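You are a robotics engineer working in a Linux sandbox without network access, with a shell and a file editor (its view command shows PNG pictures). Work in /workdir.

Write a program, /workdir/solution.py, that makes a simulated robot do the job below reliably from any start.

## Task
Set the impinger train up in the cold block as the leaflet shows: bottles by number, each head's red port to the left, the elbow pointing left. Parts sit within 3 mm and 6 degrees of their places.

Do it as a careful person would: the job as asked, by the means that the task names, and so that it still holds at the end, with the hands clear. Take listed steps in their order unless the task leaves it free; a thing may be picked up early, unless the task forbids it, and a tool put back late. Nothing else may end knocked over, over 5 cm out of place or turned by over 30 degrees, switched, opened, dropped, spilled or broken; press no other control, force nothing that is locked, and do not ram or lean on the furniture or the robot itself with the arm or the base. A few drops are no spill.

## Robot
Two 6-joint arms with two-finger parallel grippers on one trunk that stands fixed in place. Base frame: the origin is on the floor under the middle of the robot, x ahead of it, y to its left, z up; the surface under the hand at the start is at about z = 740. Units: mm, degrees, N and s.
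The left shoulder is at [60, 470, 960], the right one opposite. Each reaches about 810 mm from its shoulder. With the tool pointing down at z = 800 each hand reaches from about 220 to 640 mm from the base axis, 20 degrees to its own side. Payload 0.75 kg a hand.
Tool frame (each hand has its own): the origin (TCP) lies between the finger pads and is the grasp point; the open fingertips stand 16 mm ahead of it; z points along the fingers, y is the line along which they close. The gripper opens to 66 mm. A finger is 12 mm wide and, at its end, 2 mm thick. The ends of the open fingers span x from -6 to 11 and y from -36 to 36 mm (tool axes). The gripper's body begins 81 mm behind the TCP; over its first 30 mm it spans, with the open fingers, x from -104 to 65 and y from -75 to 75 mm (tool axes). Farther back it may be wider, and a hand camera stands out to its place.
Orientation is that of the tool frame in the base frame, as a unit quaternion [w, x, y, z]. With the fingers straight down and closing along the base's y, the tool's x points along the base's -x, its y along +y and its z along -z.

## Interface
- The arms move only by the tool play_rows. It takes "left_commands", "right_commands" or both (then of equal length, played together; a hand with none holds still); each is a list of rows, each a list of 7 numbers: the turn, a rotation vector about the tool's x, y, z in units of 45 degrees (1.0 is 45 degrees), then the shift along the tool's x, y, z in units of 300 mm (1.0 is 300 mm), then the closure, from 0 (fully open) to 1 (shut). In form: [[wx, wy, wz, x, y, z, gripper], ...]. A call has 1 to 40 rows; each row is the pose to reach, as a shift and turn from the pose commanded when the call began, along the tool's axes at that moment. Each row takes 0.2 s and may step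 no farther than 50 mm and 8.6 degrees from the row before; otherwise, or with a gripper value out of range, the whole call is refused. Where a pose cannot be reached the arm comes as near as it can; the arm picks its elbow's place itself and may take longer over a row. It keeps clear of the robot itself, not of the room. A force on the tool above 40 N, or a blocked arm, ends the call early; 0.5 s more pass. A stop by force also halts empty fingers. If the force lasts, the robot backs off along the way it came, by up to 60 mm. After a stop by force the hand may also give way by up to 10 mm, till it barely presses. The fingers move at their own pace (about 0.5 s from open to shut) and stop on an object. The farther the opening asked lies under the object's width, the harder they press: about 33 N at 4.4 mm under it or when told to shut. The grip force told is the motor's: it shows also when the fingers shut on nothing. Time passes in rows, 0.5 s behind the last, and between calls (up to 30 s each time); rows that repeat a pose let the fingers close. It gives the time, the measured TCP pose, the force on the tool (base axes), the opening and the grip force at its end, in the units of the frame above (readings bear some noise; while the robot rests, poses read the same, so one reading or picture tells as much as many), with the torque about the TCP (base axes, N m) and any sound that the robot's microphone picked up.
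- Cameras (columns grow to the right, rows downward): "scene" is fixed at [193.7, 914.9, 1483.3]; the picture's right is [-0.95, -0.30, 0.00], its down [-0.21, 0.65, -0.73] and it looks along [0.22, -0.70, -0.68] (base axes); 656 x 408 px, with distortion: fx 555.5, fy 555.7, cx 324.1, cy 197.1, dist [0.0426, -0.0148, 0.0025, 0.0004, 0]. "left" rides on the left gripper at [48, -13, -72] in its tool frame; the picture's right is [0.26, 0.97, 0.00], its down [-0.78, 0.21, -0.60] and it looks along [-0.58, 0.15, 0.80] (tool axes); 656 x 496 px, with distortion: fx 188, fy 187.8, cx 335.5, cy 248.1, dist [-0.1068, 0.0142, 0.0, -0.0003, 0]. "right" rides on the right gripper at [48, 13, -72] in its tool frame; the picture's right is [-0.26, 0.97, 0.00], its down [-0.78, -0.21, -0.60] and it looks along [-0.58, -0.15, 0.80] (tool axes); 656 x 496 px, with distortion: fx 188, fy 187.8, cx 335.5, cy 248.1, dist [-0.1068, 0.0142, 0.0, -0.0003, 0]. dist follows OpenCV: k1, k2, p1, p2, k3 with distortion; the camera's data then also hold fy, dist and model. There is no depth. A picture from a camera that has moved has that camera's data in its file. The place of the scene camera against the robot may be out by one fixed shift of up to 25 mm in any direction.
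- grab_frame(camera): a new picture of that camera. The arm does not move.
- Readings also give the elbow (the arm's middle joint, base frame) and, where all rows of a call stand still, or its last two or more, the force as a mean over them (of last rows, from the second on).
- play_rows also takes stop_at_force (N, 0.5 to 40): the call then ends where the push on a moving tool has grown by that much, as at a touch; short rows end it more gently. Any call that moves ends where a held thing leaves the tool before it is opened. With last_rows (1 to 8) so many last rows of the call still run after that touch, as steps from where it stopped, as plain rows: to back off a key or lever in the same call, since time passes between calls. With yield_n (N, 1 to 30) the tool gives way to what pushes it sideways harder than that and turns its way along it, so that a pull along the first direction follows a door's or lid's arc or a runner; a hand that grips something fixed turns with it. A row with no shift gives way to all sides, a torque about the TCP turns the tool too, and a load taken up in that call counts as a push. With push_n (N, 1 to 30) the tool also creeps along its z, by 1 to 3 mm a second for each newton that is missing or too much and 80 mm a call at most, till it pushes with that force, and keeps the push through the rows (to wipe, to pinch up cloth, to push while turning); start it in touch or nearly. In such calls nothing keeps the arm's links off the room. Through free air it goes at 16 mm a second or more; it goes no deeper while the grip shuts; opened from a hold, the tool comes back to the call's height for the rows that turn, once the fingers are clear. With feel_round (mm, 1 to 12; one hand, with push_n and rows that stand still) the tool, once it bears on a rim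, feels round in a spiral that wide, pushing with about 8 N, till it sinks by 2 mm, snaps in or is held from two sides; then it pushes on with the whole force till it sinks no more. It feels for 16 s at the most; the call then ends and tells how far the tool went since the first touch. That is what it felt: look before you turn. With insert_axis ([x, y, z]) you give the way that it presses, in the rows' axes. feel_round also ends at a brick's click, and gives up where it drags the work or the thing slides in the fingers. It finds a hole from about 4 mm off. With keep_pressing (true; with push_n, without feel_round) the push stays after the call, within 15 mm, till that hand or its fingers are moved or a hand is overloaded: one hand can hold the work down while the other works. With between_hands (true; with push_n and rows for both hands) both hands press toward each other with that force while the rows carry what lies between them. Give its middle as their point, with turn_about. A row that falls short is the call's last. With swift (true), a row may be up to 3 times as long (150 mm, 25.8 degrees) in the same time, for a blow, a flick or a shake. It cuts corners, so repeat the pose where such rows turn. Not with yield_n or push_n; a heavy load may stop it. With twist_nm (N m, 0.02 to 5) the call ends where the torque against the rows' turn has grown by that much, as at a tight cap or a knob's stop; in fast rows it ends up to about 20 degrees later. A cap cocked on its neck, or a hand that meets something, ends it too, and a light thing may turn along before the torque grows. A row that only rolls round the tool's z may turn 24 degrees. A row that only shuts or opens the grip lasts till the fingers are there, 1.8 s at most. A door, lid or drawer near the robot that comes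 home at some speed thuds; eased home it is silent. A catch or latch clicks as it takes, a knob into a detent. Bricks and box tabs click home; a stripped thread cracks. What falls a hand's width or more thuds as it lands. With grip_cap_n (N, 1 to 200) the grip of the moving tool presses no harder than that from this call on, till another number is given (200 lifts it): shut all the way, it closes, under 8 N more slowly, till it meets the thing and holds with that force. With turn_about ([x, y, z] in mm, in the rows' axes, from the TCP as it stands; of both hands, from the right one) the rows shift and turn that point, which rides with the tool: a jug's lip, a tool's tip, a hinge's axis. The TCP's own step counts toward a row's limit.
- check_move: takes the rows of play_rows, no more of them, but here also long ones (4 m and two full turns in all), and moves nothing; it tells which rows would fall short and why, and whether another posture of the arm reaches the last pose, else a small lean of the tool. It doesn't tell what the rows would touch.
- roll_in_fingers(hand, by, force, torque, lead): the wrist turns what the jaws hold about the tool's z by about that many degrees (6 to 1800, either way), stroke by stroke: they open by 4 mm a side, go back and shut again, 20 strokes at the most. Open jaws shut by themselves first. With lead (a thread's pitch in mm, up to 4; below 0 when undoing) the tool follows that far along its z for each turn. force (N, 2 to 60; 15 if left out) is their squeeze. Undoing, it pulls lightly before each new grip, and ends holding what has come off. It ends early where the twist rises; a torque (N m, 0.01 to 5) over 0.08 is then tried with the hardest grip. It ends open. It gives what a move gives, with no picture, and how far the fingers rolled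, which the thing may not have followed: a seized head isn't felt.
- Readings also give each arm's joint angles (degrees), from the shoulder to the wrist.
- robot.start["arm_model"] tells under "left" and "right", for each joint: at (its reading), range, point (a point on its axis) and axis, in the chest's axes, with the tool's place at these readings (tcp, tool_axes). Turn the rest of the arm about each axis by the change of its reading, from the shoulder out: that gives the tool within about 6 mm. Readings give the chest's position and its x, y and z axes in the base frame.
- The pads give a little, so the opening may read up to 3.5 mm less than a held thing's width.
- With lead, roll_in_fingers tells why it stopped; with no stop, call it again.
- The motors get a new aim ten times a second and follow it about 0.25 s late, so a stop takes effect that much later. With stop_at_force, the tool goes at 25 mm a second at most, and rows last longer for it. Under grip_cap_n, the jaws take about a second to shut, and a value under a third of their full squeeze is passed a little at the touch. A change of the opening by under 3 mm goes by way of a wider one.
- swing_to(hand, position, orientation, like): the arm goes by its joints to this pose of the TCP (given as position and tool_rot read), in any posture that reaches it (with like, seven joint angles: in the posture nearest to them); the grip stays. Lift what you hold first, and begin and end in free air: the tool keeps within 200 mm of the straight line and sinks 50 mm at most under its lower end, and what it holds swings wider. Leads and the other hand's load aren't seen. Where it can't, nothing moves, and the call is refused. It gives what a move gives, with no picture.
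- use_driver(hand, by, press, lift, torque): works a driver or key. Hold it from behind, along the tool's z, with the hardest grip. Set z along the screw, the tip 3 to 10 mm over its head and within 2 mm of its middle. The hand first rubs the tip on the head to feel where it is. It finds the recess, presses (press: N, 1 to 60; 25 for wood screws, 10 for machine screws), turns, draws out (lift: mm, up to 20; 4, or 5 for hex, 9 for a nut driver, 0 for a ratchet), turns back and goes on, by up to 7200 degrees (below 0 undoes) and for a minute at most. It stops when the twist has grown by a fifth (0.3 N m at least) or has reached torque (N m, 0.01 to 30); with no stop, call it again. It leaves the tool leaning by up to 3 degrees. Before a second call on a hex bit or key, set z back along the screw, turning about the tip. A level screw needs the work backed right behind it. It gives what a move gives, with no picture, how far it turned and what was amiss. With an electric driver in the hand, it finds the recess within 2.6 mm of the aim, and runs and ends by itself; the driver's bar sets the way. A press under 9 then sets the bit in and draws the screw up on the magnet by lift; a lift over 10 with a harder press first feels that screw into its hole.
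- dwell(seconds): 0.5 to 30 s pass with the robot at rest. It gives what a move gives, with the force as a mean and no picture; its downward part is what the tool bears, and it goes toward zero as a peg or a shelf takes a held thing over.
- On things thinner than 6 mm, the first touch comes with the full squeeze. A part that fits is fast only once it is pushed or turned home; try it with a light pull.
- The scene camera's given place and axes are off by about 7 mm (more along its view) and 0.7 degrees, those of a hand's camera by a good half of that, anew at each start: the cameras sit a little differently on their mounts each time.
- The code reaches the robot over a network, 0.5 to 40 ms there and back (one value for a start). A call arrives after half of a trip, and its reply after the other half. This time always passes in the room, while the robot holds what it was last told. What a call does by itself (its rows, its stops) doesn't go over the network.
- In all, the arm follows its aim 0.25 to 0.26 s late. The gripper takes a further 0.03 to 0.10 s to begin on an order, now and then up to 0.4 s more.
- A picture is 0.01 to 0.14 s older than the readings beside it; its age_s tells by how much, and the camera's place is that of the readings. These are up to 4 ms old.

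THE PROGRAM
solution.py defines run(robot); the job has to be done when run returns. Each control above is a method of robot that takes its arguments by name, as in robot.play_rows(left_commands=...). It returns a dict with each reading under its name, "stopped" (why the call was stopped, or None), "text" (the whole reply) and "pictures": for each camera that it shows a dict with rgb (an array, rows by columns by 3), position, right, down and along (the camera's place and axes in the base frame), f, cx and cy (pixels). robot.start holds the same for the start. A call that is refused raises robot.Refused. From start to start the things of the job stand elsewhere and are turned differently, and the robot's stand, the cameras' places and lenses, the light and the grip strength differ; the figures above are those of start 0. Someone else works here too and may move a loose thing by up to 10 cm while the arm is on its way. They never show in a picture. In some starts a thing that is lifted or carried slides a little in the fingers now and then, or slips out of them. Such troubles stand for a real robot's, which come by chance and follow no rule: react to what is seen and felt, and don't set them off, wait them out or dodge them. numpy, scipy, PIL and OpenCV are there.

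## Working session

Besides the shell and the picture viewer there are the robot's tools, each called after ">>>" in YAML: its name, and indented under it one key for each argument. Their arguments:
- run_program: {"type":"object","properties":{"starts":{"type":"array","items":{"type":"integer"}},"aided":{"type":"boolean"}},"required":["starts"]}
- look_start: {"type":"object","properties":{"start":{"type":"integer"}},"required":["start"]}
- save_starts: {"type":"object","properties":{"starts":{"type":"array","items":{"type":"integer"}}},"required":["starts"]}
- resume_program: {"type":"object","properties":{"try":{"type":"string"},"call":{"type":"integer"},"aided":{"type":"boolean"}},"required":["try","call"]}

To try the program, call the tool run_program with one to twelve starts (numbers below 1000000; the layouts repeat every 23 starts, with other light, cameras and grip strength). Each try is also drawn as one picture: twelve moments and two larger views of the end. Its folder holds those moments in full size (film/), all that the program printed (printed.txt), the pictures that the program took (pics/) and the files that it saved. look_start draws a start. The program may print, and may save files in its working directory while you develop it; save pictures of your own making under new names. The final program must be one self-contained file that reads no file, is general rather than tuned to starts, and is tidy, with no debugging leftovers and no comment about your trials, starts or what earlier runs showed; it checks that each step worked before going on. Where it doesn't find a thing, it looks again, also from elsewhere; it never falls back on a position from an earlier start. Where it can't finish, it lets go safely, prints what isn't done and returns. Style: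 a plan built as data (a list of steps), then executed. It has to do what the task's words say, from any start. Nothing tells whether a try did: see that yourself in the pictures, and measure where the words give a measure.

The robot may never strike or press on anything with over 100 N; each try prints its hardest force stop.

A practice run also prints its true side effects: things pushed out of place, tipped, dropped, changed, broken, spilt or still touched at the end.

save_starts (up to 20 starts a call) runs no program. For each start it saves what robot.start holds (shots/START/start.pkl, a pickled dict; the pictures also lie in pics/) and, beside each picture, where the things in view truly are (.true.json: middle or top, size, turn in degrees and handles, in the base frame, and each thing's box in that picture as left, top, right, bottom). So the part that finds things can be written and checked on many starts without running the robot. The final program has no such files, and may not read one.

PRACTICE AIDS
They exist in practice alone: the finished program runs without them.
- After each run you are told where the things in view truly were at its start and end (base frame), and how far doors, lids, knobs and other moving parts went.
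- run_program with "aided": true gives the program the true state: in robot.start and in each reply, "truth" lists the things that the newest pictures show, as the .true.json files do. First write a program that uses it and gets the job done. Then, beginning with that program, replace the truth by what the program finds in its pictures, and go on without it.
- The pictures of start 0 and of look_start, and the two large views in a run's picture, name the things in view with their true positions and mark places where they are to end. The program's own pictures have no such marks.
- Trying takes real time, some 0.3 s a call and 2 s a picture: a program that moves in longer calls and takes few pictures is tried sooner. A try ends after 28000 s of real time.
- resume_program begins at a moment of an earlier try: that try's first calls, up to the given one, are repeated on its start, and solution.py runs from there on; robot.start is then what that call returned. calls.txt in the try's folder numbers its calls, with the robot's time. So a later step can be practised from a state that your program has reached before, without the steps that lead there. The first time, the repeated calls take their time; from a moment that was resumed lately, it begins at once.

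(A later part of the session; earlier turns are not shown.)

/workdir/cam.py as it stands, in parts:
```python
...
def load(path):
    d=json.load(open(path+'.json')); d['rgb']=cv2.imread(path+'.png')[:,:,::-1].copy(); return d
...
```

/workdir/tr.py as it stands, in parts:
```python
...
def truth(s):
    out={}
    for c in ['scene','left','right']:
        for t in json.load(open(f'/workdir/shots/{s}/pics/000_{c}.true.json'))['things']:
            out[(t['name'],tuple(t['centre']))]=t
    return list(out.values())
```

```bash
cd /workdir; cat src/s1_geom.py src/s2_shapes.py
```

```text
"""Sets the impinger train up in the cold block.

The hand cameras find every part and calibrate both arms against the parts' outlines. Each step
of the plan picks one part, passes it between the hands where reach or its resting pose needs
that, sets it in its place and checks it in a picture. Units: mm, degrees, N.
"""
import itertools
from dataclasses import dataclass

import cv2
import numpy as np
from scipy.spatial import ConvexHull
from scipy.spatial.transform import Rotation

cv2.setNumThreads(1)
norm = np.linalg.norm
RAD = np.pi / 180
TABLE = 740.0


class Trouble(Exception):
    """Something did not go as planned; the step may be tried anew."""


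# ---------------------------------------------------------------- rigid motions

def shift(x=0.0, y=0.0, z=0.0):
    pose = np.eye(4)
    pose[:3, 3] = x, y, z
    return pose


def spin(axis, angle):
    """Turn about the x, y or z axis (0, 1, 2); takes one angle or an array of them."""
    angle = np.asarray(angle, float) * RAD
    pose = np.zeros(angle.shape + (4, 4))
    i, j = (axis + 1) % 3, (axis + 2) % 3
    pose[..., axis, axis] = pose[..., 3, 3] = 1
    pose[..., i, i] = pose[..., j, j] = np.cos(angle)
    pose[..., j, i] = np.sin(angle)
    pose[..., i, j] = -np.sin(angle)
    return pose


def pose_of(twist):
    """Pose from a shift and a rotation vector."""
    pose = shift(*twist[:3])
    pose[:3, :3] = cv2.Rodrigues(np.asarray(twist[3:6], float) * RAD)[0]
    return pose


def twist_of(pose):
    return np.r_[pose[:3, 3], Rotation.from_matrix(pose[:3, :3]).as_rotvec(degrees=True)]


def inverse(pose):
    out = np.zeros_like(pose)
    out[..., :3, :3] = np.swapaxes(pose[..., :3, :3], -1, -2)
    out[..., :3, 3:] = -out[..., :3, :3] @ pose[..., :3, 3:]
    out[..., 3, 3] = 1
    return out


def moved(pose, points):
    """Points under a pose, or under each of a stack of poses."""
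    if pose.ndim == 2:
        return points @ pose[:3, :3].T + pose[:3, 3]
    return points @ np.swapaxes(pose[..., :3, :3], -1, -2) + pose[..., None, :3, 3]


def adjoint(pose):
    """Carries a small twist from a pose's own axes into those of its parent."""
    turn, (x, y, z) = pose[:3, :3], pose[:3, 3]
    out = np.zeros((6, 6))
    out[:3, :3] = out[3:, 3:] = turn
    out[:3, 3:] = np.array([[0, -z, y], [z, 0, -x], [-y, x, 0]]) @ turn * RAD
    return out


def unit(v):
    return v / (norm(v, axis=-1, keepdims=True) + 1e-12)


def angle_between(a, b):
    return np.degrees(np.arccos(np.clip((unit(a) * unit(b)).sum(-1), -1, 1)))


def frame_along(axis):
    """A rotation whose z is the given axis."""
    z = unit(np.asarray(axis, float))
    x = unit(np.cross((0, 1, 0) if abs(z[1]) < 0.9 else (0, 0, 1), z))
    return np.c_[x, np.cross(z, x), z]


# ---------------------------------------------------------------- the arms' kinematics

HANDS = ("left", "right")
OTHER = {"left": "right", "right": "left"}
SIDE = {"left": 1, "right": -1}
SHOULDER = {hand: np.array([60.0, 470.0 * SIDE[hand], 960.0]) for hand in HANDS}
JOINT_AXES = (2, 1, 1, 2, 1, 2)
LINKS = (shift(), shift(), shift(59.55, 0, 300), shift(z=200), shift(z=100), shift(z=70))
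WRIST_TO_TCP = 199.75
JOINT_LOW = np.array([-100.0, -104, 2, -175, 0, -175])
JOINT_HIGH = np.array([100.0, 70, 178, 175, 126, 175])
POINTING_DOWN = spin(1, 180)


def joint_signs(hand):
    return np.array([-SIDE[hand] if axis == 2 else 1 for axis in JOINT_AXES])


def link_frames(hand, q):
    """The six joints' frames and the tool's, for one posture or a stack of them."""
    angles = np.asarray(q) * joint_signs(hand)
    frames, pose = [], shift(*SHOULDER[hand])
    for j, axis in enumerate(JOINT_AXES):
        pose = pose @ LINKS[j] @ spin(axis, angles[..., j])
        frames.append(pose)
    return frames + [pose @ shift(z=WRIST_TO_TCP - 70)]


def tool_pose(hand, q):
    return link_frames(hand, q)[-1]


def jacobian(hand, q, point):
    """Shift of a point riding with the tool, and the tool's turn, per degree of each joint."""
    frames = link_frames(hand, q)
    axes = np.array([f[:3, a] for f, a in zip(frames, JOINT_AXES)]) * joint_signs(hand)[:, None]
    levers = point - np.array([f[:3, 3] for f in frames[:6]])
    return np.c_[np.cross(axes, levers) * RAD, axes].T


def posture(hand, pose):
    """Joint angles (elbow up) for one tool pose or a stack of them; NaN where out of reach."""
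    wrist = pose[..., :3, 3] - WRIST_TO_TCP * pose[..., :3, 2] - SHOULDER[hand]
    upper, crank = np.hypot(59.55, 300), np.arctan2(59.55, 300)
    heading = np.degrees(np.arctan2(wrist[..., 1], wrist[..., 0]))
    with np.errstate(invalid="ignore"):
        bend = np.arccos(((wrist ** 2).sum(-1) - upper ** 2 - 300 ** 2) / (600 * upper))
    lean = np.arctan2(np.hypot(wrist[..., 0], wrist[..., 1]), wrist[..., 2])
    shoulder = np.degrees(lean - np.arctan2(300 * np.sin(bend), upper + 300 * np.cos(bend)) - crank)
    elbow = np.degrees(bend + crank)
    m = spin(1, -shoulder - elbow) @ spin(2, -heading) @ pose
    wrist_angles = np.degrees([np.arctan2(m[..., 1, 2], m[..., 0, 2]),
                               np.arccos(np.clip(m[..., 2, 2], -1, 1)),
                               np.arctan2(m[..., 2, 1], -m[..., 2, 0])])
    return np.stack([heading, shoulder, elbow, *wrist_angles], -1) * joint_signs(hand)


def joint_room(q):
    """Degrees left to the nearest joint limit, a stretched elbow or a straight wrist."""
    spare = np.array([0, 0, 22, 0, 8, 0])
    room = np.minimum(q - JOINT_LOW - spare, JOINT_HIGH - q).min(-1)
    return np.where(np.isnan(room), -99.0, room)


# ---------------------------------------------------------------- shapes

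GREY, BLACK, WHITE, PALE, PLAIN, GLASS, RED, ORANGE, YELLOW, GREEN, CYAN, BLUE, PURPLE = range(13)


def rod(a, b, radius, colour, form="solid"):
    """A cylinder. Its form is solid, bend (its ends don't show) or shell (open at both ends)."""
    return np.array(a, float), np.array(b, float), radius, colour, form


def upright(z0, z1, radius, colour, x=0.0, y=0.0, form="solid"):
    return rod((x, y, z0), (x, y, z1), radius, colour, form)


def pipe(path, radius, colour):
    return [rod(a, b, radius, colour, "bend") for a, b in zip(path, path[1:])]


def arc(x, z, radius, start, end):
    return [(x + radius * np.cos(a), 0, z + radius * np.sin(a))
            for a in np.linspace(start * RAD, end * RAD, 5)]


def box(xs, ys, zs, colour):
    return np.array(list(itertools.product(xs, ys, zs)), float), colour


def hull_faces_and_edges(corners):
    """Planes of a convex body, and its edges as (end, end, plane, plane)."""
    hull = ConvexHull(corners)
    planes, face = np.unique(np.round(hull.equations, 5), axis=0, return_inverse=True)
    face, edges = face.ravel(), []
    for i, (triangle, neighbours) in enumerate(zip(hull.simplices, hull.neighbors)):
        for k, j in enumerate(neighbours):
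            if face[i] < face[j]:
                edges.append((*corners[np.delete(triangle, k)], planes[face[i]], planes[face[j]]))
    return planes, edges


class Shape:
    """A rigid union of coloured rods and convex hulls."""

    def __init__(self, rods=(), hulls=(), spacing=2.0):
        self.rods, self.hulls, self.spacing = list(rods), list(hulls), spacing
        self.start = np.array([r[0] for r in rods]).reshape(-1, 3)
        span = np.array([r[1] - r[0] for r in rods]).reshape(-1, 3)
        self.axis, self.length = unit(span), norm(span, axis=1)
        self.radius = np.array([r[2] for r in rods], float)
        self.closed = np.array([r[4] != "shell" for r in rods], bool)
        self.colour = np.array([r[3] for r in rods] + [h[1] for h in hulls])
        self.bodies = [hull_faces_and_edges(corners) for corners, _ in hulls]
        most = max([len(planes) for planes, _ in self.bodies], default=1)
        self.planes = np.array([np.resize(p, (most, 4)) for p, _ in self.bodies]).reshape(-1, most, 4)
        reach = self.radius[:, None] * np.sqrt(np.maximum(1 - self.axis ** 2, 0))
        extremes = np.vstack([self.start + k * span + s * reach for k in (0, 1) for s in (-1, 1)]
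                             + [corners for corners, _ in hulls])
        self.low, self.high = extremes.min(0), extremes.max(0)
        self.middle, self.size = (self.low + self.high) / 2, norm(self.high - self.low) / 2
        self._prepare_outline()
        self._skins = {}

    def _prepare_outline(self):
        """Points and tangents on rims and edges, and the stations along each rod's flanks."""
        points, tangents, flanks = [np.zeros((0, 3))], [np.zeros((0, 3))], []
        for i, (a, b, radius, colour, form) in enumerate(self.rods):
            if colour in (PLAIN, GLASS):
                continue
            count = int(self.length[i] / self.spacing + 0.6)
            flanks += [(i, (k + 0.5) / count, side) for k in range(count) for side in (-1, 1)]
            if form != "bend":
                count = max(12, int(2 * np.pi * radius / self.spacing))
                turn = np.arange(count) * 2 * np.pi / count
                ring = np.c_[np.cos(turn), np.sin(turn), 0 * turn] @ frame_along(b - a).T
                points += [a + radius * ring, b + radius * ring]
                tangents += [np.cross(self.axis[i], ring)] * 2
        for (_, edges), (_, colour) in zip(self.bodies, self.hulls):
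            for a, b, _, _ in edges if colour != PLAIN else ():
                count = max(1, int(norm(b - a) / self.spacing))
                points.append(a + np.outer((np.arange(count) + 0.5) / count, b - a))
                tangents.append(np.tile(unit(b - a), (count, 1)))
        self.edge_points, self.edge_tangents = np.vstack(points), np.vstack(tangents)
        self.flanks = np.array(flanks).reshape(-1, 3)

    def outline(self, eye):
        """Points and tangents of all lines that may show as an outline from the eye."""
        i, along, side = self.flanks[:, 0].astype(int), self.flanks[:, 1:2], self.flanks[:, 2:]
        axis, radius = self.axis[i], self.radius[i, None]
        centre = self.start[i] + axis * self.length[i, None] * along
        toward = eye - centre
        toward -= axis * (toward * axis).sum(1, keepdims=True)
        cos = radius / np.maximum(norm(toward, axis=1, keepdims=True), radius)
        toward = unit(toward)
        limb = centre + radius * (cos * toward + side * np.sqrt(1 - cos ** 2) * np.cross(axis, toward))
        return np.vstack([self.edge_points, limb]), np.vstack([self.edge_tangents, axis])

    def cast(self, eye, rays):
        """Distance along each unit ray to the first opaque surface, and that surface's colour."""
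        depths = []
        with np.errstate(all="ignore"):
            if self.rods:
                offset = eye - self.start
                height, climb = (offset * self.axis).sum(1), rays @ self.axis.T
                a, b = 1 - climb ** 2, rays @ offset.T - climb * height
                root = np.sqrt(b * b - a * ((offset ** 2).sum(1) - height ** 2 - self.radius ** 2))
                wall_in, wall_out = (-b - root) / a, (-b + root) / a
                ends = -height / climb, (self.length - height) / climb
                end_in, end_out = np.minimum(*ends), np.maximum(*ends)
                near = np.maximum(wall_in, end_in)
                hit = (near < np.minimum(wall_out, end_out)) & (near > 0)
                hit &= (self.closed | (wall_in > end_in)) & (self.colour[:len(self.rods)] != GLASS)
                depths.append(np.where(hit, near, np.inf))
            if self.hulls:
                flat = self.planes.reshape(-1, 4)
                slope = (rays @ flat[:, :3].T).reshape(len(rays), *self.planes.shape[:2])
                cut = -(self.planes[..., :3] @ eye + self.planes[..., 3]) / slope
                near = np.where(slope < 0, cut, -np.inf).max(2)
                far = np.where(slope >= 0, cut, np.inf).min(2)
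                depths.append(np.where((near < far) & (near > 0), near, np.inf))
        depths = np.hstack(depths)
        return depths.min(1), self.colour[depths.argmin(1)]

    def distances(self, points):
        """Signed distance of each point from each rod and hull (a lower bound near corners)."""
        out = []
        if self.rods:
            height = points @ self.axis.T - (self.start * self.axis).sum(1)
            square = (points ** 2).sum(1)[:, None] - 2 * points @ self.start.T + (self.start ** 2).sum(1)
            radial = np.sqrt(np.maximum(square - height ** 2, 0)) - self.radius
            axial = np.abs(height - self.length / 2) - self.length / 2
            out.append(np.where((radial > 0) & (axial > 0), np.hypot(radial, axial),
                                np.maximum(radial, axial)))
        if self.hulls:
            flat = self.planes.reshape(-1, 4)
            heights = points @ flat[:, :3].T + flat[:, 3]
            out.append(heights.reshape(len(points), *self.planes.shape[:2]).max(2))
        return np.hstack(out)

    def distance(self, points):
        return self.distances(points).min(1)

    def skin(self, spacing):
        """Points on the outer surface about that far apart, with their normals and colours."""
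        if spacing not in self._skins:
            patches = [self._rod_skin(r, spacing) for r in self.rods]
            patches += [self._hull_skin(h[0], *b, spacing) for h, b in zip(self.hulls, self.bodies)]
            points, normals = (np.vstack(part) for part in zip(*patches))
            colours = np.repeat(self.colour, [len(p) for p, _ in patches])
            outer = self.distance(points + 0.3 * normals) > 0.1
            self._skins[spacing] = points[outer], normals[outer], colours[outer]
        return self._skins[spacing]

    @staticmethod
    def _rod_skin(cylinder, spacing):
        a, b, radius, _, form = cylinder
        axes = frame_along(b - a)

        def ring(r):
            turn = np.linspace(0, 2 * np.pi, max(6, int(2 * np.pi * r / spacing) + 1), endpoint=False)
            return np.c_[np.cos(turn), np.sin(turn), 0 * turn] @ axes.T

        stations = np.linspace(a, b, int(norm(b - a) / spacing) + 2)
        points = [centre + radius * ring(radius) for centre in stations]
        normals = [ring(radius)] * len(stations)
        for r in np.arange(radius - spacing / 2, 0, -spacing) if form == "solid" else ():
            points += [a + r * ring(r), b + r * ring(r)]
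            normals += [0 * ring(r) - axes[:, 2], 0 * ring(r) + axes[:, 2]]
        return np.vstack(points), np.vstack(normals)

    @staticmethod
    def _hull_skin(corners, planes, edges, spacing):
        points, normals = [], []
        for a, b, first, second in edges:
            points.append(np.linspace(a, b, int(norm(b - a) / spacing) + 2))
            normals.append(0 * points[-1] + unit(first[:3] + second[:3]))
        for plane in planes:
            axes = frame_along(plane[:3])
            flat = corners @ axes
            u, v = (np.arange(lo + spacing / 2, hi, spacing) for lo, hi in zip(flat.min(0)[:2], flat.max(0)))
            grid = np.array([(x, y, -plane[3]) for x in u for y in v]).reshape(-1, 3) @ axes.T
            points.append(grid[(grid @ planes[:, :3].T + planes[:, 3]).max(1, initial=-1) < 0.05])
            normals.append(0 * points[-1] + plane[:3])
        return np.vstack(points), np.vstack(normals)
```

```bash
cd /workdir; cat src/s3_vision.py; cat base.py; cat e3.py; cat tr.py
```

```text
# ---------------------------------------------------------------- pictures

# Hue (degrees), its tolerance and the least saturation of each paint, once the table is grey.
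PAINTS = {RED: (0, 14, 0.35), ORANGE: (26, 8, 0.45), YELLOW: (43, 11, 0.4), GREEN: (135, 30, 0.25),
          CYAN: (198, 10, 0.25), BLUE: (220, 12, 0.3), PURPLE: (275, 25, 0.25)}
# Brightness of the unpainted surfaces against the table's.
SHADES = {GREY: 1.0, BLACK: 0.3, WHITE: 1.6, PALE: 1.35, PLAIN: 1.0, GLASS: 1.0}


def _palette():
    hues = np.float32([[[PAINTS[c][0], 1, 1] if c in PAINTS else [0, 0, 0] for c in range(13)]])
    rgb = cv2.cvtColor(hues, cv2.COLOR_HSV2RGB)[0]
    limits = np.array([PAINTS.get(c, (0, 0, 0)) for c in range(13)], np.float32)
    return rgb - rgb.mean(1, keepdims=True), np.array([SHADES.get(c, 1.0) for c in range(13)]), limits


CHROMA, SHADE, PAINT_LIMITS = _palette()


def could_be(hsv, colour):
    """Whether pixels may show the given colours; lenient, for use close to an edge."""
    hue, saturation, value = hsv[..., 0], hsv[..., 1], hsv[..., 2]
    centre, tolerance, least = np.moveaxis(PAINT_LIMITS[colour], -1, 0)
    paint = (np.abs((hue - centre + 180) % 360 - 180) < 1.5 * tolerance) & (saturation > 0.7 * least)
    return np.where(colour >= RED, paint & (value > 0.15),
                    np.where(colour == BLACK, value < 0.7,
                             (colour == GREY) | ((saturation < 0.35) & (value > 0.7))))


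def sample(image, uv):
    """Interpolated pixels at an array of picture coordinates."""
    flat = uv.reshape(-1, 2).astype(np.float32)
    grid = np.resize(flat, (len(flat) // 512 + 1, 512, 2))
    out = cv2.remap(image, grid, None, cv2.INTER_LINEAR, borderMode=cv2.BORDER_REPLICATE)
    return out.reshape(-1, *image.shape[2:])[:len(flat)].reshape(*uv.shape[:-1], *image.shape[2:])


class View:
    """One picture, with the camera's pose and the robot's parts that may hide things in it."""

    def __init__(self, picture, pose):
        self.rgb, self.pose = np.asarray(picture["rgb"]), pose
        self.focal = np.array([picture["f"], picture.get("fy", picture["f"])], float)
        self.centre = np.array([picture["cx"], picture["cy"]], float)
        self.dist = np.array(picture.get("dist", np.zeros(5)), float)
        self.grey = np.full(3, 120.0, np.float32)
        self.robot_parts = []
        self._labels = None

    @property
    def eye(self):
        return self.pose[:3, 3]

    def project(self, points):
        """Picture coordinates of points in the base frame, and whether they lie in the picture."""
        local = (points - self.eye) @ self.pose[:3, :3]
        depth = np.maximum(local[..., 2], 1e-3)
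        x, y = local[..., 0] / depth, local[..., 1] / depth
        k1, k2, p1, p2, k3 = self.dist
        r = np.minimum(x * x + y * y, 9.0)
        gain = 1 + r * (k1 + r * (k2 + r * k3))
        uv = np.stack([x * gain + 2 * p1 * x * y + p2 * (r + 2 * x * x),
                       y * gain + p1 * (r + 2 * y * y) + 2 * p2 * x * y], -1) * self.focal + self.centre
        height, width = self.rgb.shape[:2]
        inside = (uv[..., 0] > 3) & (uv[..., 0] < width - 4) & (uv[..., 1] > 3) & (uv[..., 1] < height - 4)
        return uv, inside & (depth > 15) & (r < 5)

    def rays(self, uv):
        matrix = np.array([[self.focal[0], 0, self.centre[0]], [0, self.focal[1], self.centre[1]], [0, 0, 1]])
        flat = cv2.undistortPointsIter(np.asarray(uv, float).reshape(-1, 1, 2), matrix, self.dist, None, None,
                                       (cv2.TERM_CRITERIA_COUNT, 20, 0)).reshape(-1, 2)
        return unit(np.c_[flat, np.ones(len(flat))]) @ self.pose[:3, :3].T

    def colours(self, uv):
        """Colours at picture coordinates, scaled so that the table is (1, 1, 1)."""
        return sample(self.rgb, uv).astype(np.float32) / self.grey

    def balance(self):
        """Takes the table's colour from the picture, if it shows enough of the table."""
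        grid = np.stack(np.meshgrid(np.arange(290, 780, 15.0), np.arange(-600, 600, 15.0), [TABLE]), -1)
        uv, inside = self.project(grid.reshape(-1, 3))
        pixels = sample(self.rgb, uv[inside]).astype(np.float32).reshape(-1, 3)
        pixels = pixels[(pixels.min(1) > 0.7 * pixels.max(1)) & (pixels.max(1) > 55)]
        if len(pixels) < 150:
            return False
        level = pixels.mean(1)
        self.grey = np.median(pixels[np.abs(level / np.median(level) - 1) < 0.15], axis=0)
        return True

    @property
    def labels(self):
        """The colour class of every pixel."""
        if self._labels is None:
            smooth = cv2.GaussianBlur(self.rgb, (0, 0), 0.6).astype(np.float32) / self.grey
            hue, saturation, value = cv2.split(cv2.cvtColor(smooth, cv2.COLOR_RGB2HSV))
            labels = np.where(value < 0.55, BLACK, np.where(value > 1.22, WHITE, GREY)).astype(np.uint8)
            for colour, (centre, tolerance, least) in PAINTS.items():
                near = np.abs((hue - centre + 180) % 360 - 180) <= tolerance
                labels[near & (saturation > least) & (saturation * value > 0.14)] = colour
            self._labels = labels
        return self._labels

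    def cast(self, bodies, rays):
        """Depth, colour and index of the first of the (shape, pose) bodies along each ray."""
        depth, colour, which = np.full(len(rays), np.inf), np.full(len(rays), GREY), np.full(len(rays), -1)
        for i, (shape, pose) in enumerate(bodies):
            toward = moved(pose, shape.middle) - self.eye
            square = toward @ toward - shape.size ** 2
            near = np.flatnonzero(rays @ toward > np.sqrt(square)) if square > 0 else np.arange(len(rays))
            if len(near):
                d, c = shape.cast(moved(inverse(pose), self.eye), rays[near] @ pose[:3, :3])
                first = d < depth[near]
                near = near[first]
                depth[near], colour[near], which[near] = d[first], c[first], i
        return depth, colour, which


# ---------------------------------------------------------------- fitting a shape's outline

class Outline:
    """The points of a shape where a view should show an edge, with the colours on either side."""
    STEP = 0.5

    def __init__(self, view, shape, pose, others):
        self.view = view
        points, tangents = shape.outline(moved(inverse(pose), view.eye))
        world, along = moved(pose, points), tangents @ pose[:3, :3].T
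        sight = unit(world - view.eye)
        keep = np.flatnonzero(view.project(world)[1] & (np.abs((sight * along).sum(1)) < 0.97))
        reach = norm(world[keep] - view.eye, axis=1)
        across = unit(np.cross(sight[keep], along[keep])) / view.focal[0]
        rays = unit(np.vstack([sight[keep] + k * across for k in (-0.3, 0.3, -1.6, 1.6)]))
        cast = view.cast([(shape, pose)] + others + view.robot_parts, rays)
        depth, colour, which = (part.reshape(4, -1) for part in cast)
        own = (which[:2] == 0) & (np.abs(depth[:2] - reach) < 2 + 0.03 * reach)
        good = own.any(0) & (depth.min(0) > reach - 8 - 0.05 * reach) & (colour[0] != colour[1])
        good &= (colour[:2] == colour[2:]).all(0) & (colour != PLAIN).all(0)
        keep, self.across = keep[good], across[good] @ pose[:3, :3] * view.focal[0]
        self.points, self.tangents = points[keep], tangents[keep]
        self.before, self.after = colour[0, good], colour[1, good]
        painted = (self.before >= RED) | (self.after >= RED)
        painted &= ~((which[:2] == 0) & (colour[:2] == BLACK)).any(0)[good]
        brighter = np.sign(SHADE[self.after] - SHADE[self.before])[:, None] * np.full(3, 0.4)
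        self.contrast = np.where(painted[:, None], unit(CHROMA[self.after] - CHROMA[self.before]), brighter)

    def linearise(self, pose):
        """Picture places and normals of the points, and their travel (px) per twist of the shape."""
        stack = self.points + np.vstack([np.zeros(3), 0.1 * np.eye(3)])[:, None]
        uv = self.view.project(moved(pose, stack))[0]
        gradient = np.moveaxis(uv[1:] - uv[0], 0, 2) / 0.1
        tangent = np.einsum("nij,nj->ni", gradient, self.tangents)
        normal = unit(np.c_[tangent[:, 1], -tangent[:, 0]])
        pull = np.einsum("ni,nij->nj", normal, gradient)
        sign = np.sign((pull * self.across).sum(1))[:, None]
        return uv[0], normal * sign, np.c_[pull, np.cross(self.points, pull) * RAD] * sign

    def responses(self, uv, normal, reach):
        """Strength of the expected edge at offsets along each normal; and which points are hidden."""
        offsets = np.arange(-reach - 2.5, reach + 2.51, self.STEP)
        rgb = self.view.colours(uv[:, None] + offsets[:, None] * normal[:, None])
        hsv = cv2.cvtColor(rgb, cv2.COLOR_RGB2HSV)
        signal = np.einsum("nkc,nc->nk", rgb, self.contrast)
        slope = signal[:, 6:-4] - signal[:, 4:-6] + signal[:, 7:-3] - signal[:, 3:-7]
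        fits = could_be(hsv[:, 2:-8], self.before[:, None]) & could_be(hsv[:, 8:-2], self.after[:, None])
        middle = len(offsets) // 2
        dark = (hsv[..., 2] < 0.5) & (hsv[..., 1] < 0.35)
        hidden = dark[:, middle - 5:middle + 6].all(1)
        return offsets[5:-5], np.maximum(slope, 0), fits, hidden

    def measure(self, pose, reach):
        """Offsets (px) of the edges found, their travel matrix, and which points found one."""
        uv, normal, travel = self.linearise(pose)
        offsets, slope, fits, hidden = self.responses(uv, normal, reach + 1.5)
        peaks = fits & (np.abs(offsets) <= reach) & (slope >= np.roll(slope, 1, 1)) & (slope >= np.roll(slope, -1, 1))
        best = np.argmax(np.sqrt(slope) * peaks * np.exp(-0.5 * (offsets / reach) ** 2), 1)
        rows = np.arange(len(best))
        strength = slope[rows, best] * peaks[rows, best]
        around = np.clip(best[:, None] + np.arange(-3, 4), 0, len(offsets) - 1)
        weight = np.maximum(slope[rows[:, None], around] - 0.5 * strength[:, None], 0)
        found = (weight * offsets[around]).sum(1) / (weight.sum(1) + 1e-9)
        return found, travel, np.clip((strength - 0.04) / 0.15, 0, 1), hidden


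@dataclass
class Fit:
    pose: np.ndarray
    information: np.ndarray    # of the edges alone, on the twist in the shape's axes
    pull: np.ndarray           # the edges' gradient at the fitted pose
    support: float             # share of the expected outline that shows
    count: int                 # outline points that found their edge


EDGE_NOISE = 0.6


def best_nearby(outlines, pose, spread):
    """Of many poses drawn around the given one, the twist whose outline meets the most edges."""
    draws = np.random.default_rng(0).normal(size=(600, 6)) * np.linspace(0, 1.4, 600)[:, None]
    twists = draws @ np.linalg.cholesky(spread).T
    score = -0.004 * (draws ** 2).sum(1) * sum(len(o.points) for o in outlines)
    for outline in outlines:
        uv, normal, travel = outline.linearise(pose)
        moves = travel @ twists.T
        reach = min(np.ceil(np.abs(moves).max()), 24)
        _, slope, fits, _ = outline.responses(uv, normal, reach)
        merit = cv2.GaussianBlur((np.minimum(slope / 0.25, 1) * fits).astype(np.float32), (9, 1), 0)
        columns = np.clip(np.round((moves + reach) / Outline.STEP).astype(int), 0, merit.shape[1] - 1)
        score += np.take_along_axis(merit, columns, 1).sum(0)
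    return twists[np.argmax(score)]


def fit_shape(views, shape, guess, spread, others):
    """The pose near the guess (covariance: spread) at which the shape's outline best fits the views."""
    pose, prior, fit = guess, np.linalg.inv(spread), None
    for stage, reaches in enumerate(((), (4, 3), (2.5, 2, 1.5))):
        if stage != 1 or norm(twist_of(inverse(guess) @ pose)) > 1.5:
            outlines = [o for o in (Outline(v, shape, pose, others) for v in views) if len(o.points) >= 6]
        if not outlines:
            return None
        if stage == 0:
            pose = pose @ pose_of(best_nearby(outlines, pose, spread))
        for reach in reaches:
            found, travel, trust, hidden = map(np.concatenate, zip(*(o.measure(pose, reach) for o in outlines)))
            step, drift = np.zeros(6), twist_of(inverse(guess) @ pose)
            for _ in range(3):
                miss = found - travel @ step
                weight = trust / (1 + (miss / (0.3 * reach)) ** 2) / EDGE_NOISE ** 2
                information = travel.T @ (travel * weight[:, None])
                step = np.linalg.solve(information + prior, travel.T @ (weight * found) - prior @ drift)
            pose, miss = pose @ pose_of(step), found - travel @ step
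            met = (trust > 0.15) & (np.abs(miss) < 1)
            fit = Fit(pose, information, travel.T @ (weight * miss), met.sum() / max((~hidden).sum(), 1), met.sum())
    return fit
import numpy as np, time, pickle, cv2
from scipy.spatial.transform import Rotation as Rot
np.set_printoptions(suppress=True,precision=2,linewidth=170)
def R_of(q): return Rot.from_quat([q[1],q[2],q[3],q[0]]).as_matrix()
def quat(R):
    q=Rot.from_matrix(R).as_quat(); return [float(q[3]),float(q[0]),float(q[1]),float(q[2])]
def Rx(a):
    c,s=np.cos(np.radians(a)),np.sin(np.radians(a)); return np.array([[1,0,0],[0,c,-s],[0,s,c]])
def Ry(a):
    c,s=np.cos(np.radians(a)),np.sin(np.radians(a)); return np.array([[c,0,s],[0,1,0],[-s,0,c]])
def Rz(a):
    c,s=np.cos(np.radians(a)),np.sin(np.radians(a)); return np.array([[c,-s,0],[s,c,0],[0,0,1]])
def T_(R=None,p=(0,0,0)):
    T=np.eye(4); T[:3,3]=p
    if R is not None: T[:3,:3]=R
    return T
inv=np.linalg.inv
DOWN=np.diag([-1.,1,-1])
def ori(yaw=0,pitch=0,roll=0): return Rz(yaw)@Ry(-pitch)@Rx(roll)@DOWN
SH={'left':np.array([60,470,960.]),'right':np.array([60,-470,960.])}
SG={'left':-1,'right':1}
LO=np.array([-175,-104,2,-175,-105,-175.]);HI=np.array([175,70,178,175,126,175.])
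def frames(h,q):
    s=SG[h]; out=[]; T=T_(Rz(s*q[0]),SH[h]); out.append(T)
    for R,p in ((Ry(q[1]),(0,0,0)),(Ry(q[2]),(59.55,0,300)),(Rz(s*q[3]),(0,0,200)),(Ry(q[4]),(0,0,100)),(Rz(s*q[5]),(0,0,70)),(None,(0,0,129.75))):
        T=T@T_(R,p); out.append(T)
    return out
def fk(h,q): return frames(h,q)[-1]
def jac(h,q):
    F=frames(h,q); p=F[-1][:3,3]; J=np.zeros((6,6))
    for j in range(6):
        a=F[j][:3,1] if j in(1,2,4) else SG[h]*F[j][:3,2]
        J[:3,j]=np.cross(a,p-F[j][:3,3]); J[3:,j]=a
    return J
def ik(h,T,flip=False):
    s=SG[h]; w=T[:3,3]-199.75*T[:3,2]-SH[h]
    a=np.degrees(np.arctan2(w[1],w[0])); r=np.hypot(w[0],w[1]); d=np.linalg.norm(w); L=np.hypot(59.55,300); o=np.degrees(np.arctan2(59.55,300))
    if d>L+300: return None
    e=np.degrees(np.arccos((d*d-L*L-9e4)/(600*L)))
    q2=np.degrees(np.arctan2(r,w[2])-np.arctan2(300*np.sin(np.radians(e)),L+300*np.cos(np.radians(e))))-o; q3=e+o
    M=(Rz(a)@Ry(q2+q3)).T@T[:3,:3]; g=-1 if flip else 1
    q5=g*np.degrees(np.arccos(np.clip(M[2,2],-1,1))); q4=np.degrees(np.arctan2(g*M[1,2],g*M[0,2])); q6=np.degrees(np.arctan2(g*M[2,1],-g*M[2,0]))
    return np.array([s*a,q2,q3,s*q4,q5,s*q6])
def joints(r,h): return np.array(r[h+'_joint angles'])[[0,1,3,4,5,6]]
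def pose(r,h): return T_(R_of(r[h+'_tool_rot']),r[h+'_position'])
def rv(R): return Rot.from_matrix(R).as_rotvec(degrees=True)
def Rv(w): return Rot.from_rotvec(w,degrees=True).as_matrix()
class Dev:
    def __init__(s,robot):
        s.r=robot; s.st=dict(robot.start); s.cmd={h:pose(s.st,h) for h in SH}; s.g={h:0 for h in SH}; s.log=[]
    def note(s,kind,h,r,**k):
        s.st.update({a:b for a,b in r.items() if a!='pictures'})
        s.log.append(dict(kind=kind,h=h,cmd={a:b.copy() for a,b in s.cmd.items()},st=dict(s.st,pictures=r.get('pictures')),**k))
    def swing(s,h,T):
        q=ik(h,T); r=s.r.swing_to(hand=h,position=T[:3,3].tolist(),orientation=quat(T[:3,:3]),like=[q[0],q[1],0,*q[2:]]); s.cmd[h]=T.copy(); s.note('swing',h,r); return r
    def rows(s,h,Ts,g=None,**k):
        if g is not None: s.g[h]=g
        rows=[]
        for T in Ts:
            D=inv(s.cmd[h])@T; rows.append([*(rv(D[:3,:3])/45),*(D[:3,3]/300),s.g[h]])
        r=s.r.play_rows(**{h+'_commands':[[float(x) for x in w] for w in rows]},**k); s.cmd[h]=Ts[-1].copy(); s.note('rows',h,r); return r
    def line(s,h,T,g=None,step=40,hold=0,**k):
        A=s.cmd[h]; w=rv(A[:3,:3].T@T[:3,:3]); d=T[:3,3]-A[:3,3]
        n=int(max(np.linalg.norm(d)/step,np.linalg.norm(w)/8))+1
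        Ts=[T_(A[:3,:3]@Rv(w*i/n),A[:3,3]+d*i/n) for i in range(1,n+1)]+[T]*hold
        return s.rows(h,Ts,g,**k)
    def pic(s,c,tag=''):
        r=s.r.grab_frame(camera=c); s.note('pic',c,r,tag=tag); return r['pictures'][c]
    def save(s): pickle.dump(s.log,open('log.pkl','wb'))
    def jrows(s,h,qs,g=None,**k):
        r=None
        for i in range(0,len(qs),40):
            r=s.rows(h,[fk(h,q) for q in qs[i:i+40]],g,**k)
            if r['stopped'] or 'out of reach' in r['text']: print('TROUBLE',r['stopped'],[l for l in r['text'].split('\n') if 'reach' in l]); raise SystemExit
        return r
    def jmove(s,h,q,g=None,hold=0,**k):
        q0=ik(h,s.cmd[h]); n=1
        while True:
            qs=[q0+(q-q0)*i/n for i in range(n+1)]; Ts=[fk(h,x) for x in qs]
            if all(np.linalg.norm(a[:3,3]-b[:3,3])<45 and np.linalg.norm(rv(a[:3,:3].T@b[:3,:3]))<8.2 for a,b in zip(Ts,Ts[1:])): break
            n+=1
        return s.jrows(h,qs[1:]+[q]*hold,g,**k)
    def go(s,h,T,**k): return s.jmove(h,ik(h,T),**k)
def okq(q,m=8): return q is not None and not((q<LO+m).any() or (q>HI-m).any()) and q[4]>15
def run(robot):
    D=Dev(robot); t=time.time()
    import os; print(os.getcwd(),os.cpu_count(),time.strftime('%X'))
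    try: body(D)
    except SystemExit: pass
    finally: D.save(); print('real',time.time()-t,time.strftime('%X'))
def body(D):
    h='right'; rng=np.random.default_rng(1)
    D.swing('left',T_(ori(-30),[300,450,1050]))
    T0=T_(ori(40,20),[480,-100,1010]); D.swing(h,T0)
    C=np.array([0,1.3,.55,0,.1,0]); F=np.array([.25,.8,.5,.1,.1,.2])
    for mode in ('int','edge','wls'):
      print(mode)
      for k in range(6):
        T=T_(ori(rng.uniform(0,80),rng.uniform(0,40)),[rng.uniform(350,480),rng.uniform(-300,-100),950]); qd=ik(h,T)
        Tu=T.copy(); Tu[2,3]+=40; qu=ik(h,Tu); D.jmove(h,qu-C)
        s=np.sign(qd-qu); qc=qd-C+F*np.tanh((qd-qu)/.5); D.jmove(h,qc,hold=1); out=[]
        for it in range(7):
            Tr=pose(D.st,h); q=ik(h,Tr); e=Tr[:3,3]-T[:3,3]; out.append('%.1f/%+.1f'%(np.hypot(*e[:2]),e[2]))
            if it==6: break
            d=qd-q
            if mode=='wls':
                J=jac(h,q); J[:3]*=np.pi/180; W=np.array([1/.3,1/.3,1/2.,1/.6,1/.6,1/.6]); err=np.r_[-e,rv(T[:3,:3]@Tr[:3,:3].T)]
                d=np.linalg.lstsq(np.vstack([J*W[:,None],np.diag(1/np.array([.5,.15,.2,.5,.5,.5]))]),np.r_[err*W,np.zeros(6)])[0]
            qc=qc+.8*d
            if mode!='int':
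                lo=q-C-F*.6; hi=q-C+F*.6
                qc=np.where(d>.08,np.maximum(qc,hi+.8*d),np.where(d<-.08,np.minimum(qc,lo+.8*d),qc))
            D.jrows(h,[qc]*2)
        print('  ',' '.join(out),rv(T[:3,:3]@Tr[:3,:3].T))
import json,pickle,numpy as np
def truth(s):
    out={}
    for c in ['scene','left','right']:
        for t in json.load(open(f'/workdir/shots/{s}/pics/000_{c}.true.json'))['things']:
            out[(t['name'],tuple(t['centre']))]=t
    return list(out.values())
```

View /workdir/start0/pics/000_scene.png

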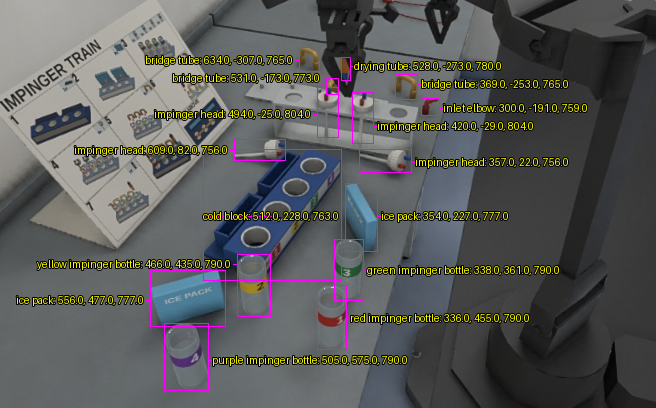

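```bash
cd /workdir; cat a7.py; cat cam.py; ls v; python -c "
import pickle
L=pickle.load(open('runs/007_start6/log.pkl','rb'))
for i,e in enumerate(L):
    if e['kind']=='pic': print(i,e['h'],e['tag'],end=' | ')
print()
print(L[-1]['st'].keys())
e=[e for e in L if e['kind']=='pic'][0]
print({k:(v if k!='rgb' else v.shape) for k,v in e['st']['pictures'][e['h']].items()})
print(e['st'].get('truth'))
"; python -c "
from tr import *
for t in truth(6): print({k:v for k,v in t.items() if k!='box'})"
```

```text
from vis0 import *
import sys
L=pickle.load(open('runs/007_start6/log.pkl','rb'))
def look(p,c,half,S=300):
    T=camT(p); n=np.array(c)-T[:3,3]; d=np.linalg.norm(n); n/=d; r=np.cross(n,[0,0,1]); r/=np.linalg.norm(r); dn=np.cross(n,r)
    u,v=np.meshgrid(*[np.linspace(-half,half,S)]*2); X=np.array(c)+u[...,None]*r+v[...,None]*dn
    uv=proj(p,ap(inv(T),X)).astype(np.float32); return cv2.remap(p['rgb'][:,:,::-1],uv[...,0],uv[...,1],cv2.INTER_CUBIC)
if __name__=='__main__':
  rows=[]
  for tag,c,half in (('head',(307,-69,756),70),('rackhead',(434,-102,830),55),('bridge tube',(577,-327,765),45),('inlet elbow',(342,-309,759),35),('drying tube',(486,-341,780),55)):
    rows.append(np.hstack([look(e['st']['pictures'][e['h']],c,half,270) for e in L if e.get('tag')==tag][:7]))
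  cv2.imwrite('v/a.png',np.vstack(rows))
import numpy as np, cv2, json, pickle
def load(path):
    d=json.load(open(path+'.json')); d['rgb']=cv2.imread(path+'.png')[:,:,::-1].copy(); return d
def Rc(p): return np.array([p['right'],p['down'],p['along']],float).T
def K(p): return np.array([[p['f'],0,p['cx']],[0,p.get('fy',p['f']),p['cy']],[0,0,1.]])
def ray(p,uv):
    u=cv2.undistortPoints(np.array(uv,float).reshape(-1,1,2),K(p),np.array(p['dist'],float)).reshape(-1,2)
    return np.c_[u,np.ones(len(u))]@Rc(p).T
def onz(p,uv,z):
    r=ray(p,uv); o=np.array(p['position']); return o+r*((z-o[2])/r[:,2])[:,None]
a.png
3 left block | 5 left block | 7 left block | 9 left block | 11 left block | 13 left block | 15 left block | 17 left block | 19 left block | 21 left block | 23 left block | 25 left block | 27 left block | 29 left block | 31 left block | 33 left block | 37 left red impinger bottle | 39 left red impinger bottle | 41 left red impinger bottle | 43 left red impinger bottle | 45 left red impinger bottle | 49 left yellow impinger bottle | 51 left yellow impinger bottle | 53 left yellow impinger bottle | 55 left yellow impinger bottle | 57 left yellow impinger bottle | 61 left ice pack | 63 left ice pack | 65 left ice pack | 67 left ice pack | 69 left ice pack | 74 right block | 76 right block | 78 right block | 80 right block | 82 right block | 84 right block | 86 right block | 88 right block | 90 right block | 92 right block | 94 right block | 96 right block | 98 right block | 100 right block | 102 right block | 104 right block | 108 right head | 110 right head | 112 right head | 114 right head | 116 right head | 118 right head | 120 right head | 123 right rackhead | 125 right rackhead | 127 right rackhead | 129 right rackhead | 131 right rackhead | 133 right rackhead |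 135 right rackhead | 137 right rackhead | 140 right rackhead | 142 right rackhead | 144 right rackhead | 146 right rackhead | 148 right rackhead | 150 right rackhead | 152 right rackhead | 154 right rackhead | 157 right rackhead | 159 right rackhead | 161 right rackhead | 163 right rackhead | 165 right rackhead | 167 right rackhead | 169 right rackhead | 171 right rackhead | 175 right bridge tube | 177 right bridge tube | 179 right bridge tube | 181 right bridge tube | 183 right bridge tube | 185 right bridge tube | 187 right bridge tube | 191 right inlet elbow | 193 right inlet elbow | 195 right inlet elbow | 197 right inlet elbow | 199 right inlet elbow | 201 right inlet elbow | 203 right inlet elbow | 207 right drying tube | 209 right drying tube | 211 right drying tube | 213 right drying tube | 215 right drying tube | 217 right drying tube | 219 right drying tube | 224 right hand-20 | 226 right hand-60 | 228 right hand-105 | 230 right hand-150 | 232 right hand-195 | 235 left grip | 236 right grip | 238 left grip | 239 right grip | 241 left grip | 242 right grip | 244 left grip | 245 right grip | 247 left grip | 248 right grip | 
dict_keys(['stopped', 'text', 't', 'left_position', 'left_tool_rot', 'left_contact_force', 'left_wrist_torque', 'left_width', 'left_finger_force', 'left_joint angles', 'left_elbow', 'right_position', 'right_tool_rot', 'right_contact_force', 'right_wrist_torque', 'right_width', 'right_finger_force', 'right_joint angles', 'right_elbow', 'chest position', 'chest axes', 'truth', 'pictures', 'arm_model', 'left_mean force', 'right_mean force', "left joints allow a turn about the tool's z of", 'taken', "right joints allow a turn about the tool's z of"])
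{'position': array([366.3,  93. , 952.4]), 'right': array([ 0.1246,  0.9922, -0.0142]), 'down': array([ 0.506 , -0.0512,  0.861 ]), 'along': array([ 0.8535, -0.1145, -0.5083]), 'f': 188.0, 'cx': 335.5, 'cy': 248.1, 'fy': 187.8, 'dist': array([-0.1068,  0.0142,  0.    , -0.0003,  0.    ]), 'model': 'radial', 'age_s': 0.049, 'rgb': (496, 656, 3)}
[{'name': 'cold block', 'centre': [514.0, 92.0, 763.0], 'size': [300.0, 120.0, 47.0], 'yaw': 37.0, 'tilt': 0, 'foot_top_z': [740.0, 787.0]}, {'name': 'red impinger bottle', 'centre': [373.0, 337.0, 790.0], 'size': [42.0, 42.0, 100.0], 'yaw': 175.0, 'tilt': 0, 'foot_top_z': [740.0, 840.0]}, {'name': 'yellow impinger bottle', 'centre': [479.0, 328.0, 790.0], 'size': [42.0, 42.0, 100.0], 'yaw': -89.0, 'tilt': 0, 'foot_top_z': [740.0, 840.0]}, {'name': 'green impinger bottle', 'centre': [399.0, 438.0, 790.0], 'size': [42.0, 42.0, 100.0], 'yaw': -174.0, 'tilt': 0, 'foot_top_z': [740.0, 840.0]}, {'name': 'purple impinger bottle', 'centre': [469.0, 488.0, 790.0], 'size': [42.0, 42.0, 100.0], 'yaw': 149.0, 'tilt': 0, 'foot_top_z': [740.0, 840.0]}, {'name': 'impinger head', 'centre': [307.0, -69.0, 756.0], 'size': [44.0, 44.0, 109.0], 'yaw': 164.0, 'tilt': 79, 'foot_top_z': [720.0, 792.0]}, {'name': 'impinger head', 'centre': [434.0, -102.0, 804.0], 'size': [44.0, 44.0, 109.0], 'yaw': -95.0, 'tilt': 0, 'foot_top_z': [750.0, 859.0]}, {'name': 'impinger head', 'centre': [508.0, -108.0, 804.0], 'size': [44.0, 44.0, 109.0], 'yaw': -95.0, 'tilt': 0, 'foot_top_z': [750.0, 859.0]}, {'name': 'impinger head', 'centre': [581.0, -115.0, 804.0], 'size': [44.0, 44.0, 109.0], 'yaw': -95.0, 'tilt': 0, 'foot_top_z': [750.0, 859.0]}, {'name': 'bridge tube', 'centre': [577.0, -327.0, 765.0], 'size': [62.0, 15.0, 50.0], 'yaw': 25.0, 'tilt': 0, 'foot_top_z':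 [740.0, 790.0]}, {'name': 'bridge tube', 'centre': [731.0, -168.0, 765.0], 'size': [62.0, 15.0, 50.0], 'yaw': 52.0, 'tilt': 0, 'foot_top_z': [740.0, 790.0]}, {'name': 'bridge tube', 'centre': [740.0, -275.0, 765.0], 'size': [62.0, 15.0, 50.0], 'yaw': 172.0, 'tilt': 0, 'foot_top_z': [740.0, 790.0]}, {'name': 'inlet elbow', 'centre': [342.0, -309.0, 759.0], 'size': [35.0, 15.0, 38.0], 'yaw': -14.0, 'tilt': 0, 'foot_top_z': [740.0, 778.0]}, {'name': 'drying tube', 'centre': [486.0, -341.0, 780.0], 'size': [23.0, 23.0, 80.0], 'yaw': 61.0, 'tilt': 0, 'foot_top_z': [740.0, 820.0]}, {'name': 'ice pack', 'centre': [537.0, 360.0, 777.0], 'size': [100.0, 20.0, 75.0], 'yaw': -92.0, 'tilt': 0, 'foot_top_z': [740.0, 815.0]}, {'name': 'ice pack', 'centre': [690.0, 470.0, 777.0], 'size': [100.0, 20.0, 75.0], 'yaw': 161.0, 'tilt': 0, 'foot_top_z': [740.0, 815.0]}]
{'name': 'cold block', 'centre': [514.0, 92.0, 763.0], 'size': [300.0, 120.0, 47.0], 'yaw': 37.0, 'tilt': 0, 'foot_top_z': [740.0, 787.0]}
{'name': 'red impinger bottle', 'centre': [373.0, 337.0, 790.0], 'size': [42.0, 42.0, 100.0], 'yaw': 175.0, 'tilt': 0, 'foot_top_z': [740.0, 840.0]}
{'name': 'yellow impinger bottle', 'centre': [479.0, 328.0, 790.0], 'size': [42.0, 42.0, 100.0], 'yaw': -89.0, 'tilt': 0, 'foot_top_z': [740.0, 840.0]}
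{'name': 'green impinger bottle', 'centre': [399.0, 438.0, 790.0], 'size': [42.0, 42.0, 100.0], 'yaw': -174.0, 'tilt': 0, 'foot_top_z': [740.0, 840.0]}
{'name': 'purple impinger bottle', 'centre': [469.0, 488.0, 790.0], 'size': [42.0, 42.0, 100.0], 'yaw': 149.0, 'tilt': 0, 'foot_top_z': [740.0, 840.0]}
{'name': 'impinger head', 'centre': [307.0, -69.0, 756.0], 'size': [44.0, 44.0, 109.0], 'yaw': 164.0, 'tilt': 79, 'foot_top_z': [720.0, 792.0]}
{'name': 'impinger head', 'centre': [434.0, -102.0, 804.0], 'size': [44.0, 44.0, 109.0], 'yaw': -95.0, 'tilt': 0, 'foot_top_z': [750.0, 859.0]}
{'name': 'impinger head', 'centre': [508.0, -108.0, 804.0], 'size': [44.0, 44.0, 109.0], 'yaw': -95.0, 'tilt': 0, 'foot_top_z': [750.0, 859.0]}
{'name': 'impinger head', 'centre': [581.0, -115.0, 804.0], 'size': [44.0, 44.0, 109.0], 'yaw': -95.0, 'tilt': 0, 'foot_top_z': [750.0, 859.0]}
{'name': 'bridge tube', 'centre': [577.0, -327.0, 765.0], 'size': [62.0, 15.0, 50.0], 'yaw': 25.0, 'tilt': 0, 'foot_top_z': [740.0, 790.0]}
{'name': 'bridge tube', 'centre': [731.0, -168.0, 765.0], 'size': [62.0, 15.0, 50.0], 'yaw': 52.0, 'tilt': 0, 'foot_top_z': [740.0, 790.0]}
{'name': 'bridge tube', 'centre': [740.0, -275.0, 765.0], 'size': [62.0, 15.0, 50.0], 'yaw': 172.0, 'tilt': 0, 'foot_top_z': [740.0, 790.0]}
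{'name': 'inlet elbow', 'centre': [342.0, -309.0, 759.0], 'size': [35.0, 15.0, 38.0], 'yaw': -14.0, 'tilt': 0, 'foot_top_z': [740.0, 778.0]}
{'name': 'drying tube', 'centre': [486.0, -341.0, 780.0], 'size': [23.0, 23.0, 80.0], 'yaw': 61.0, 'tilt': 0, 'foot_top_z': [740.0, 820.0]}
{'name': 'ice pack', 'centre': [537.0, 360.0, 777.0], 'size': [100.0, 20.0, 75.0], 'yaw': -92.0, 'tilt': 0, 'foot_top_z': [740.0, 815.0]}
{'name': 'ice pack', 'centre': [690.0, 470.0, 777.0], 'size': [100.0, 20.0, 75.0], 'yaw': 161.0, 'tilt': 0, 'foot_top_z': [740.0, 815.0]}
```

```bash
cd /workdir; rm -f blockfit.pkl; python a7.py; python - <<'E'
from a7 import *
ims=[L[i]['st']['pictures'][L[i]['h']]['rgb'][:,:,::-1] for i in (5,13,78,127)]
cv2.imwrite('v/b.png',np.vstack([np.hstack(ims[:2]),np.hstack(ims[2:])]))
E
```

```text
(no output)
```

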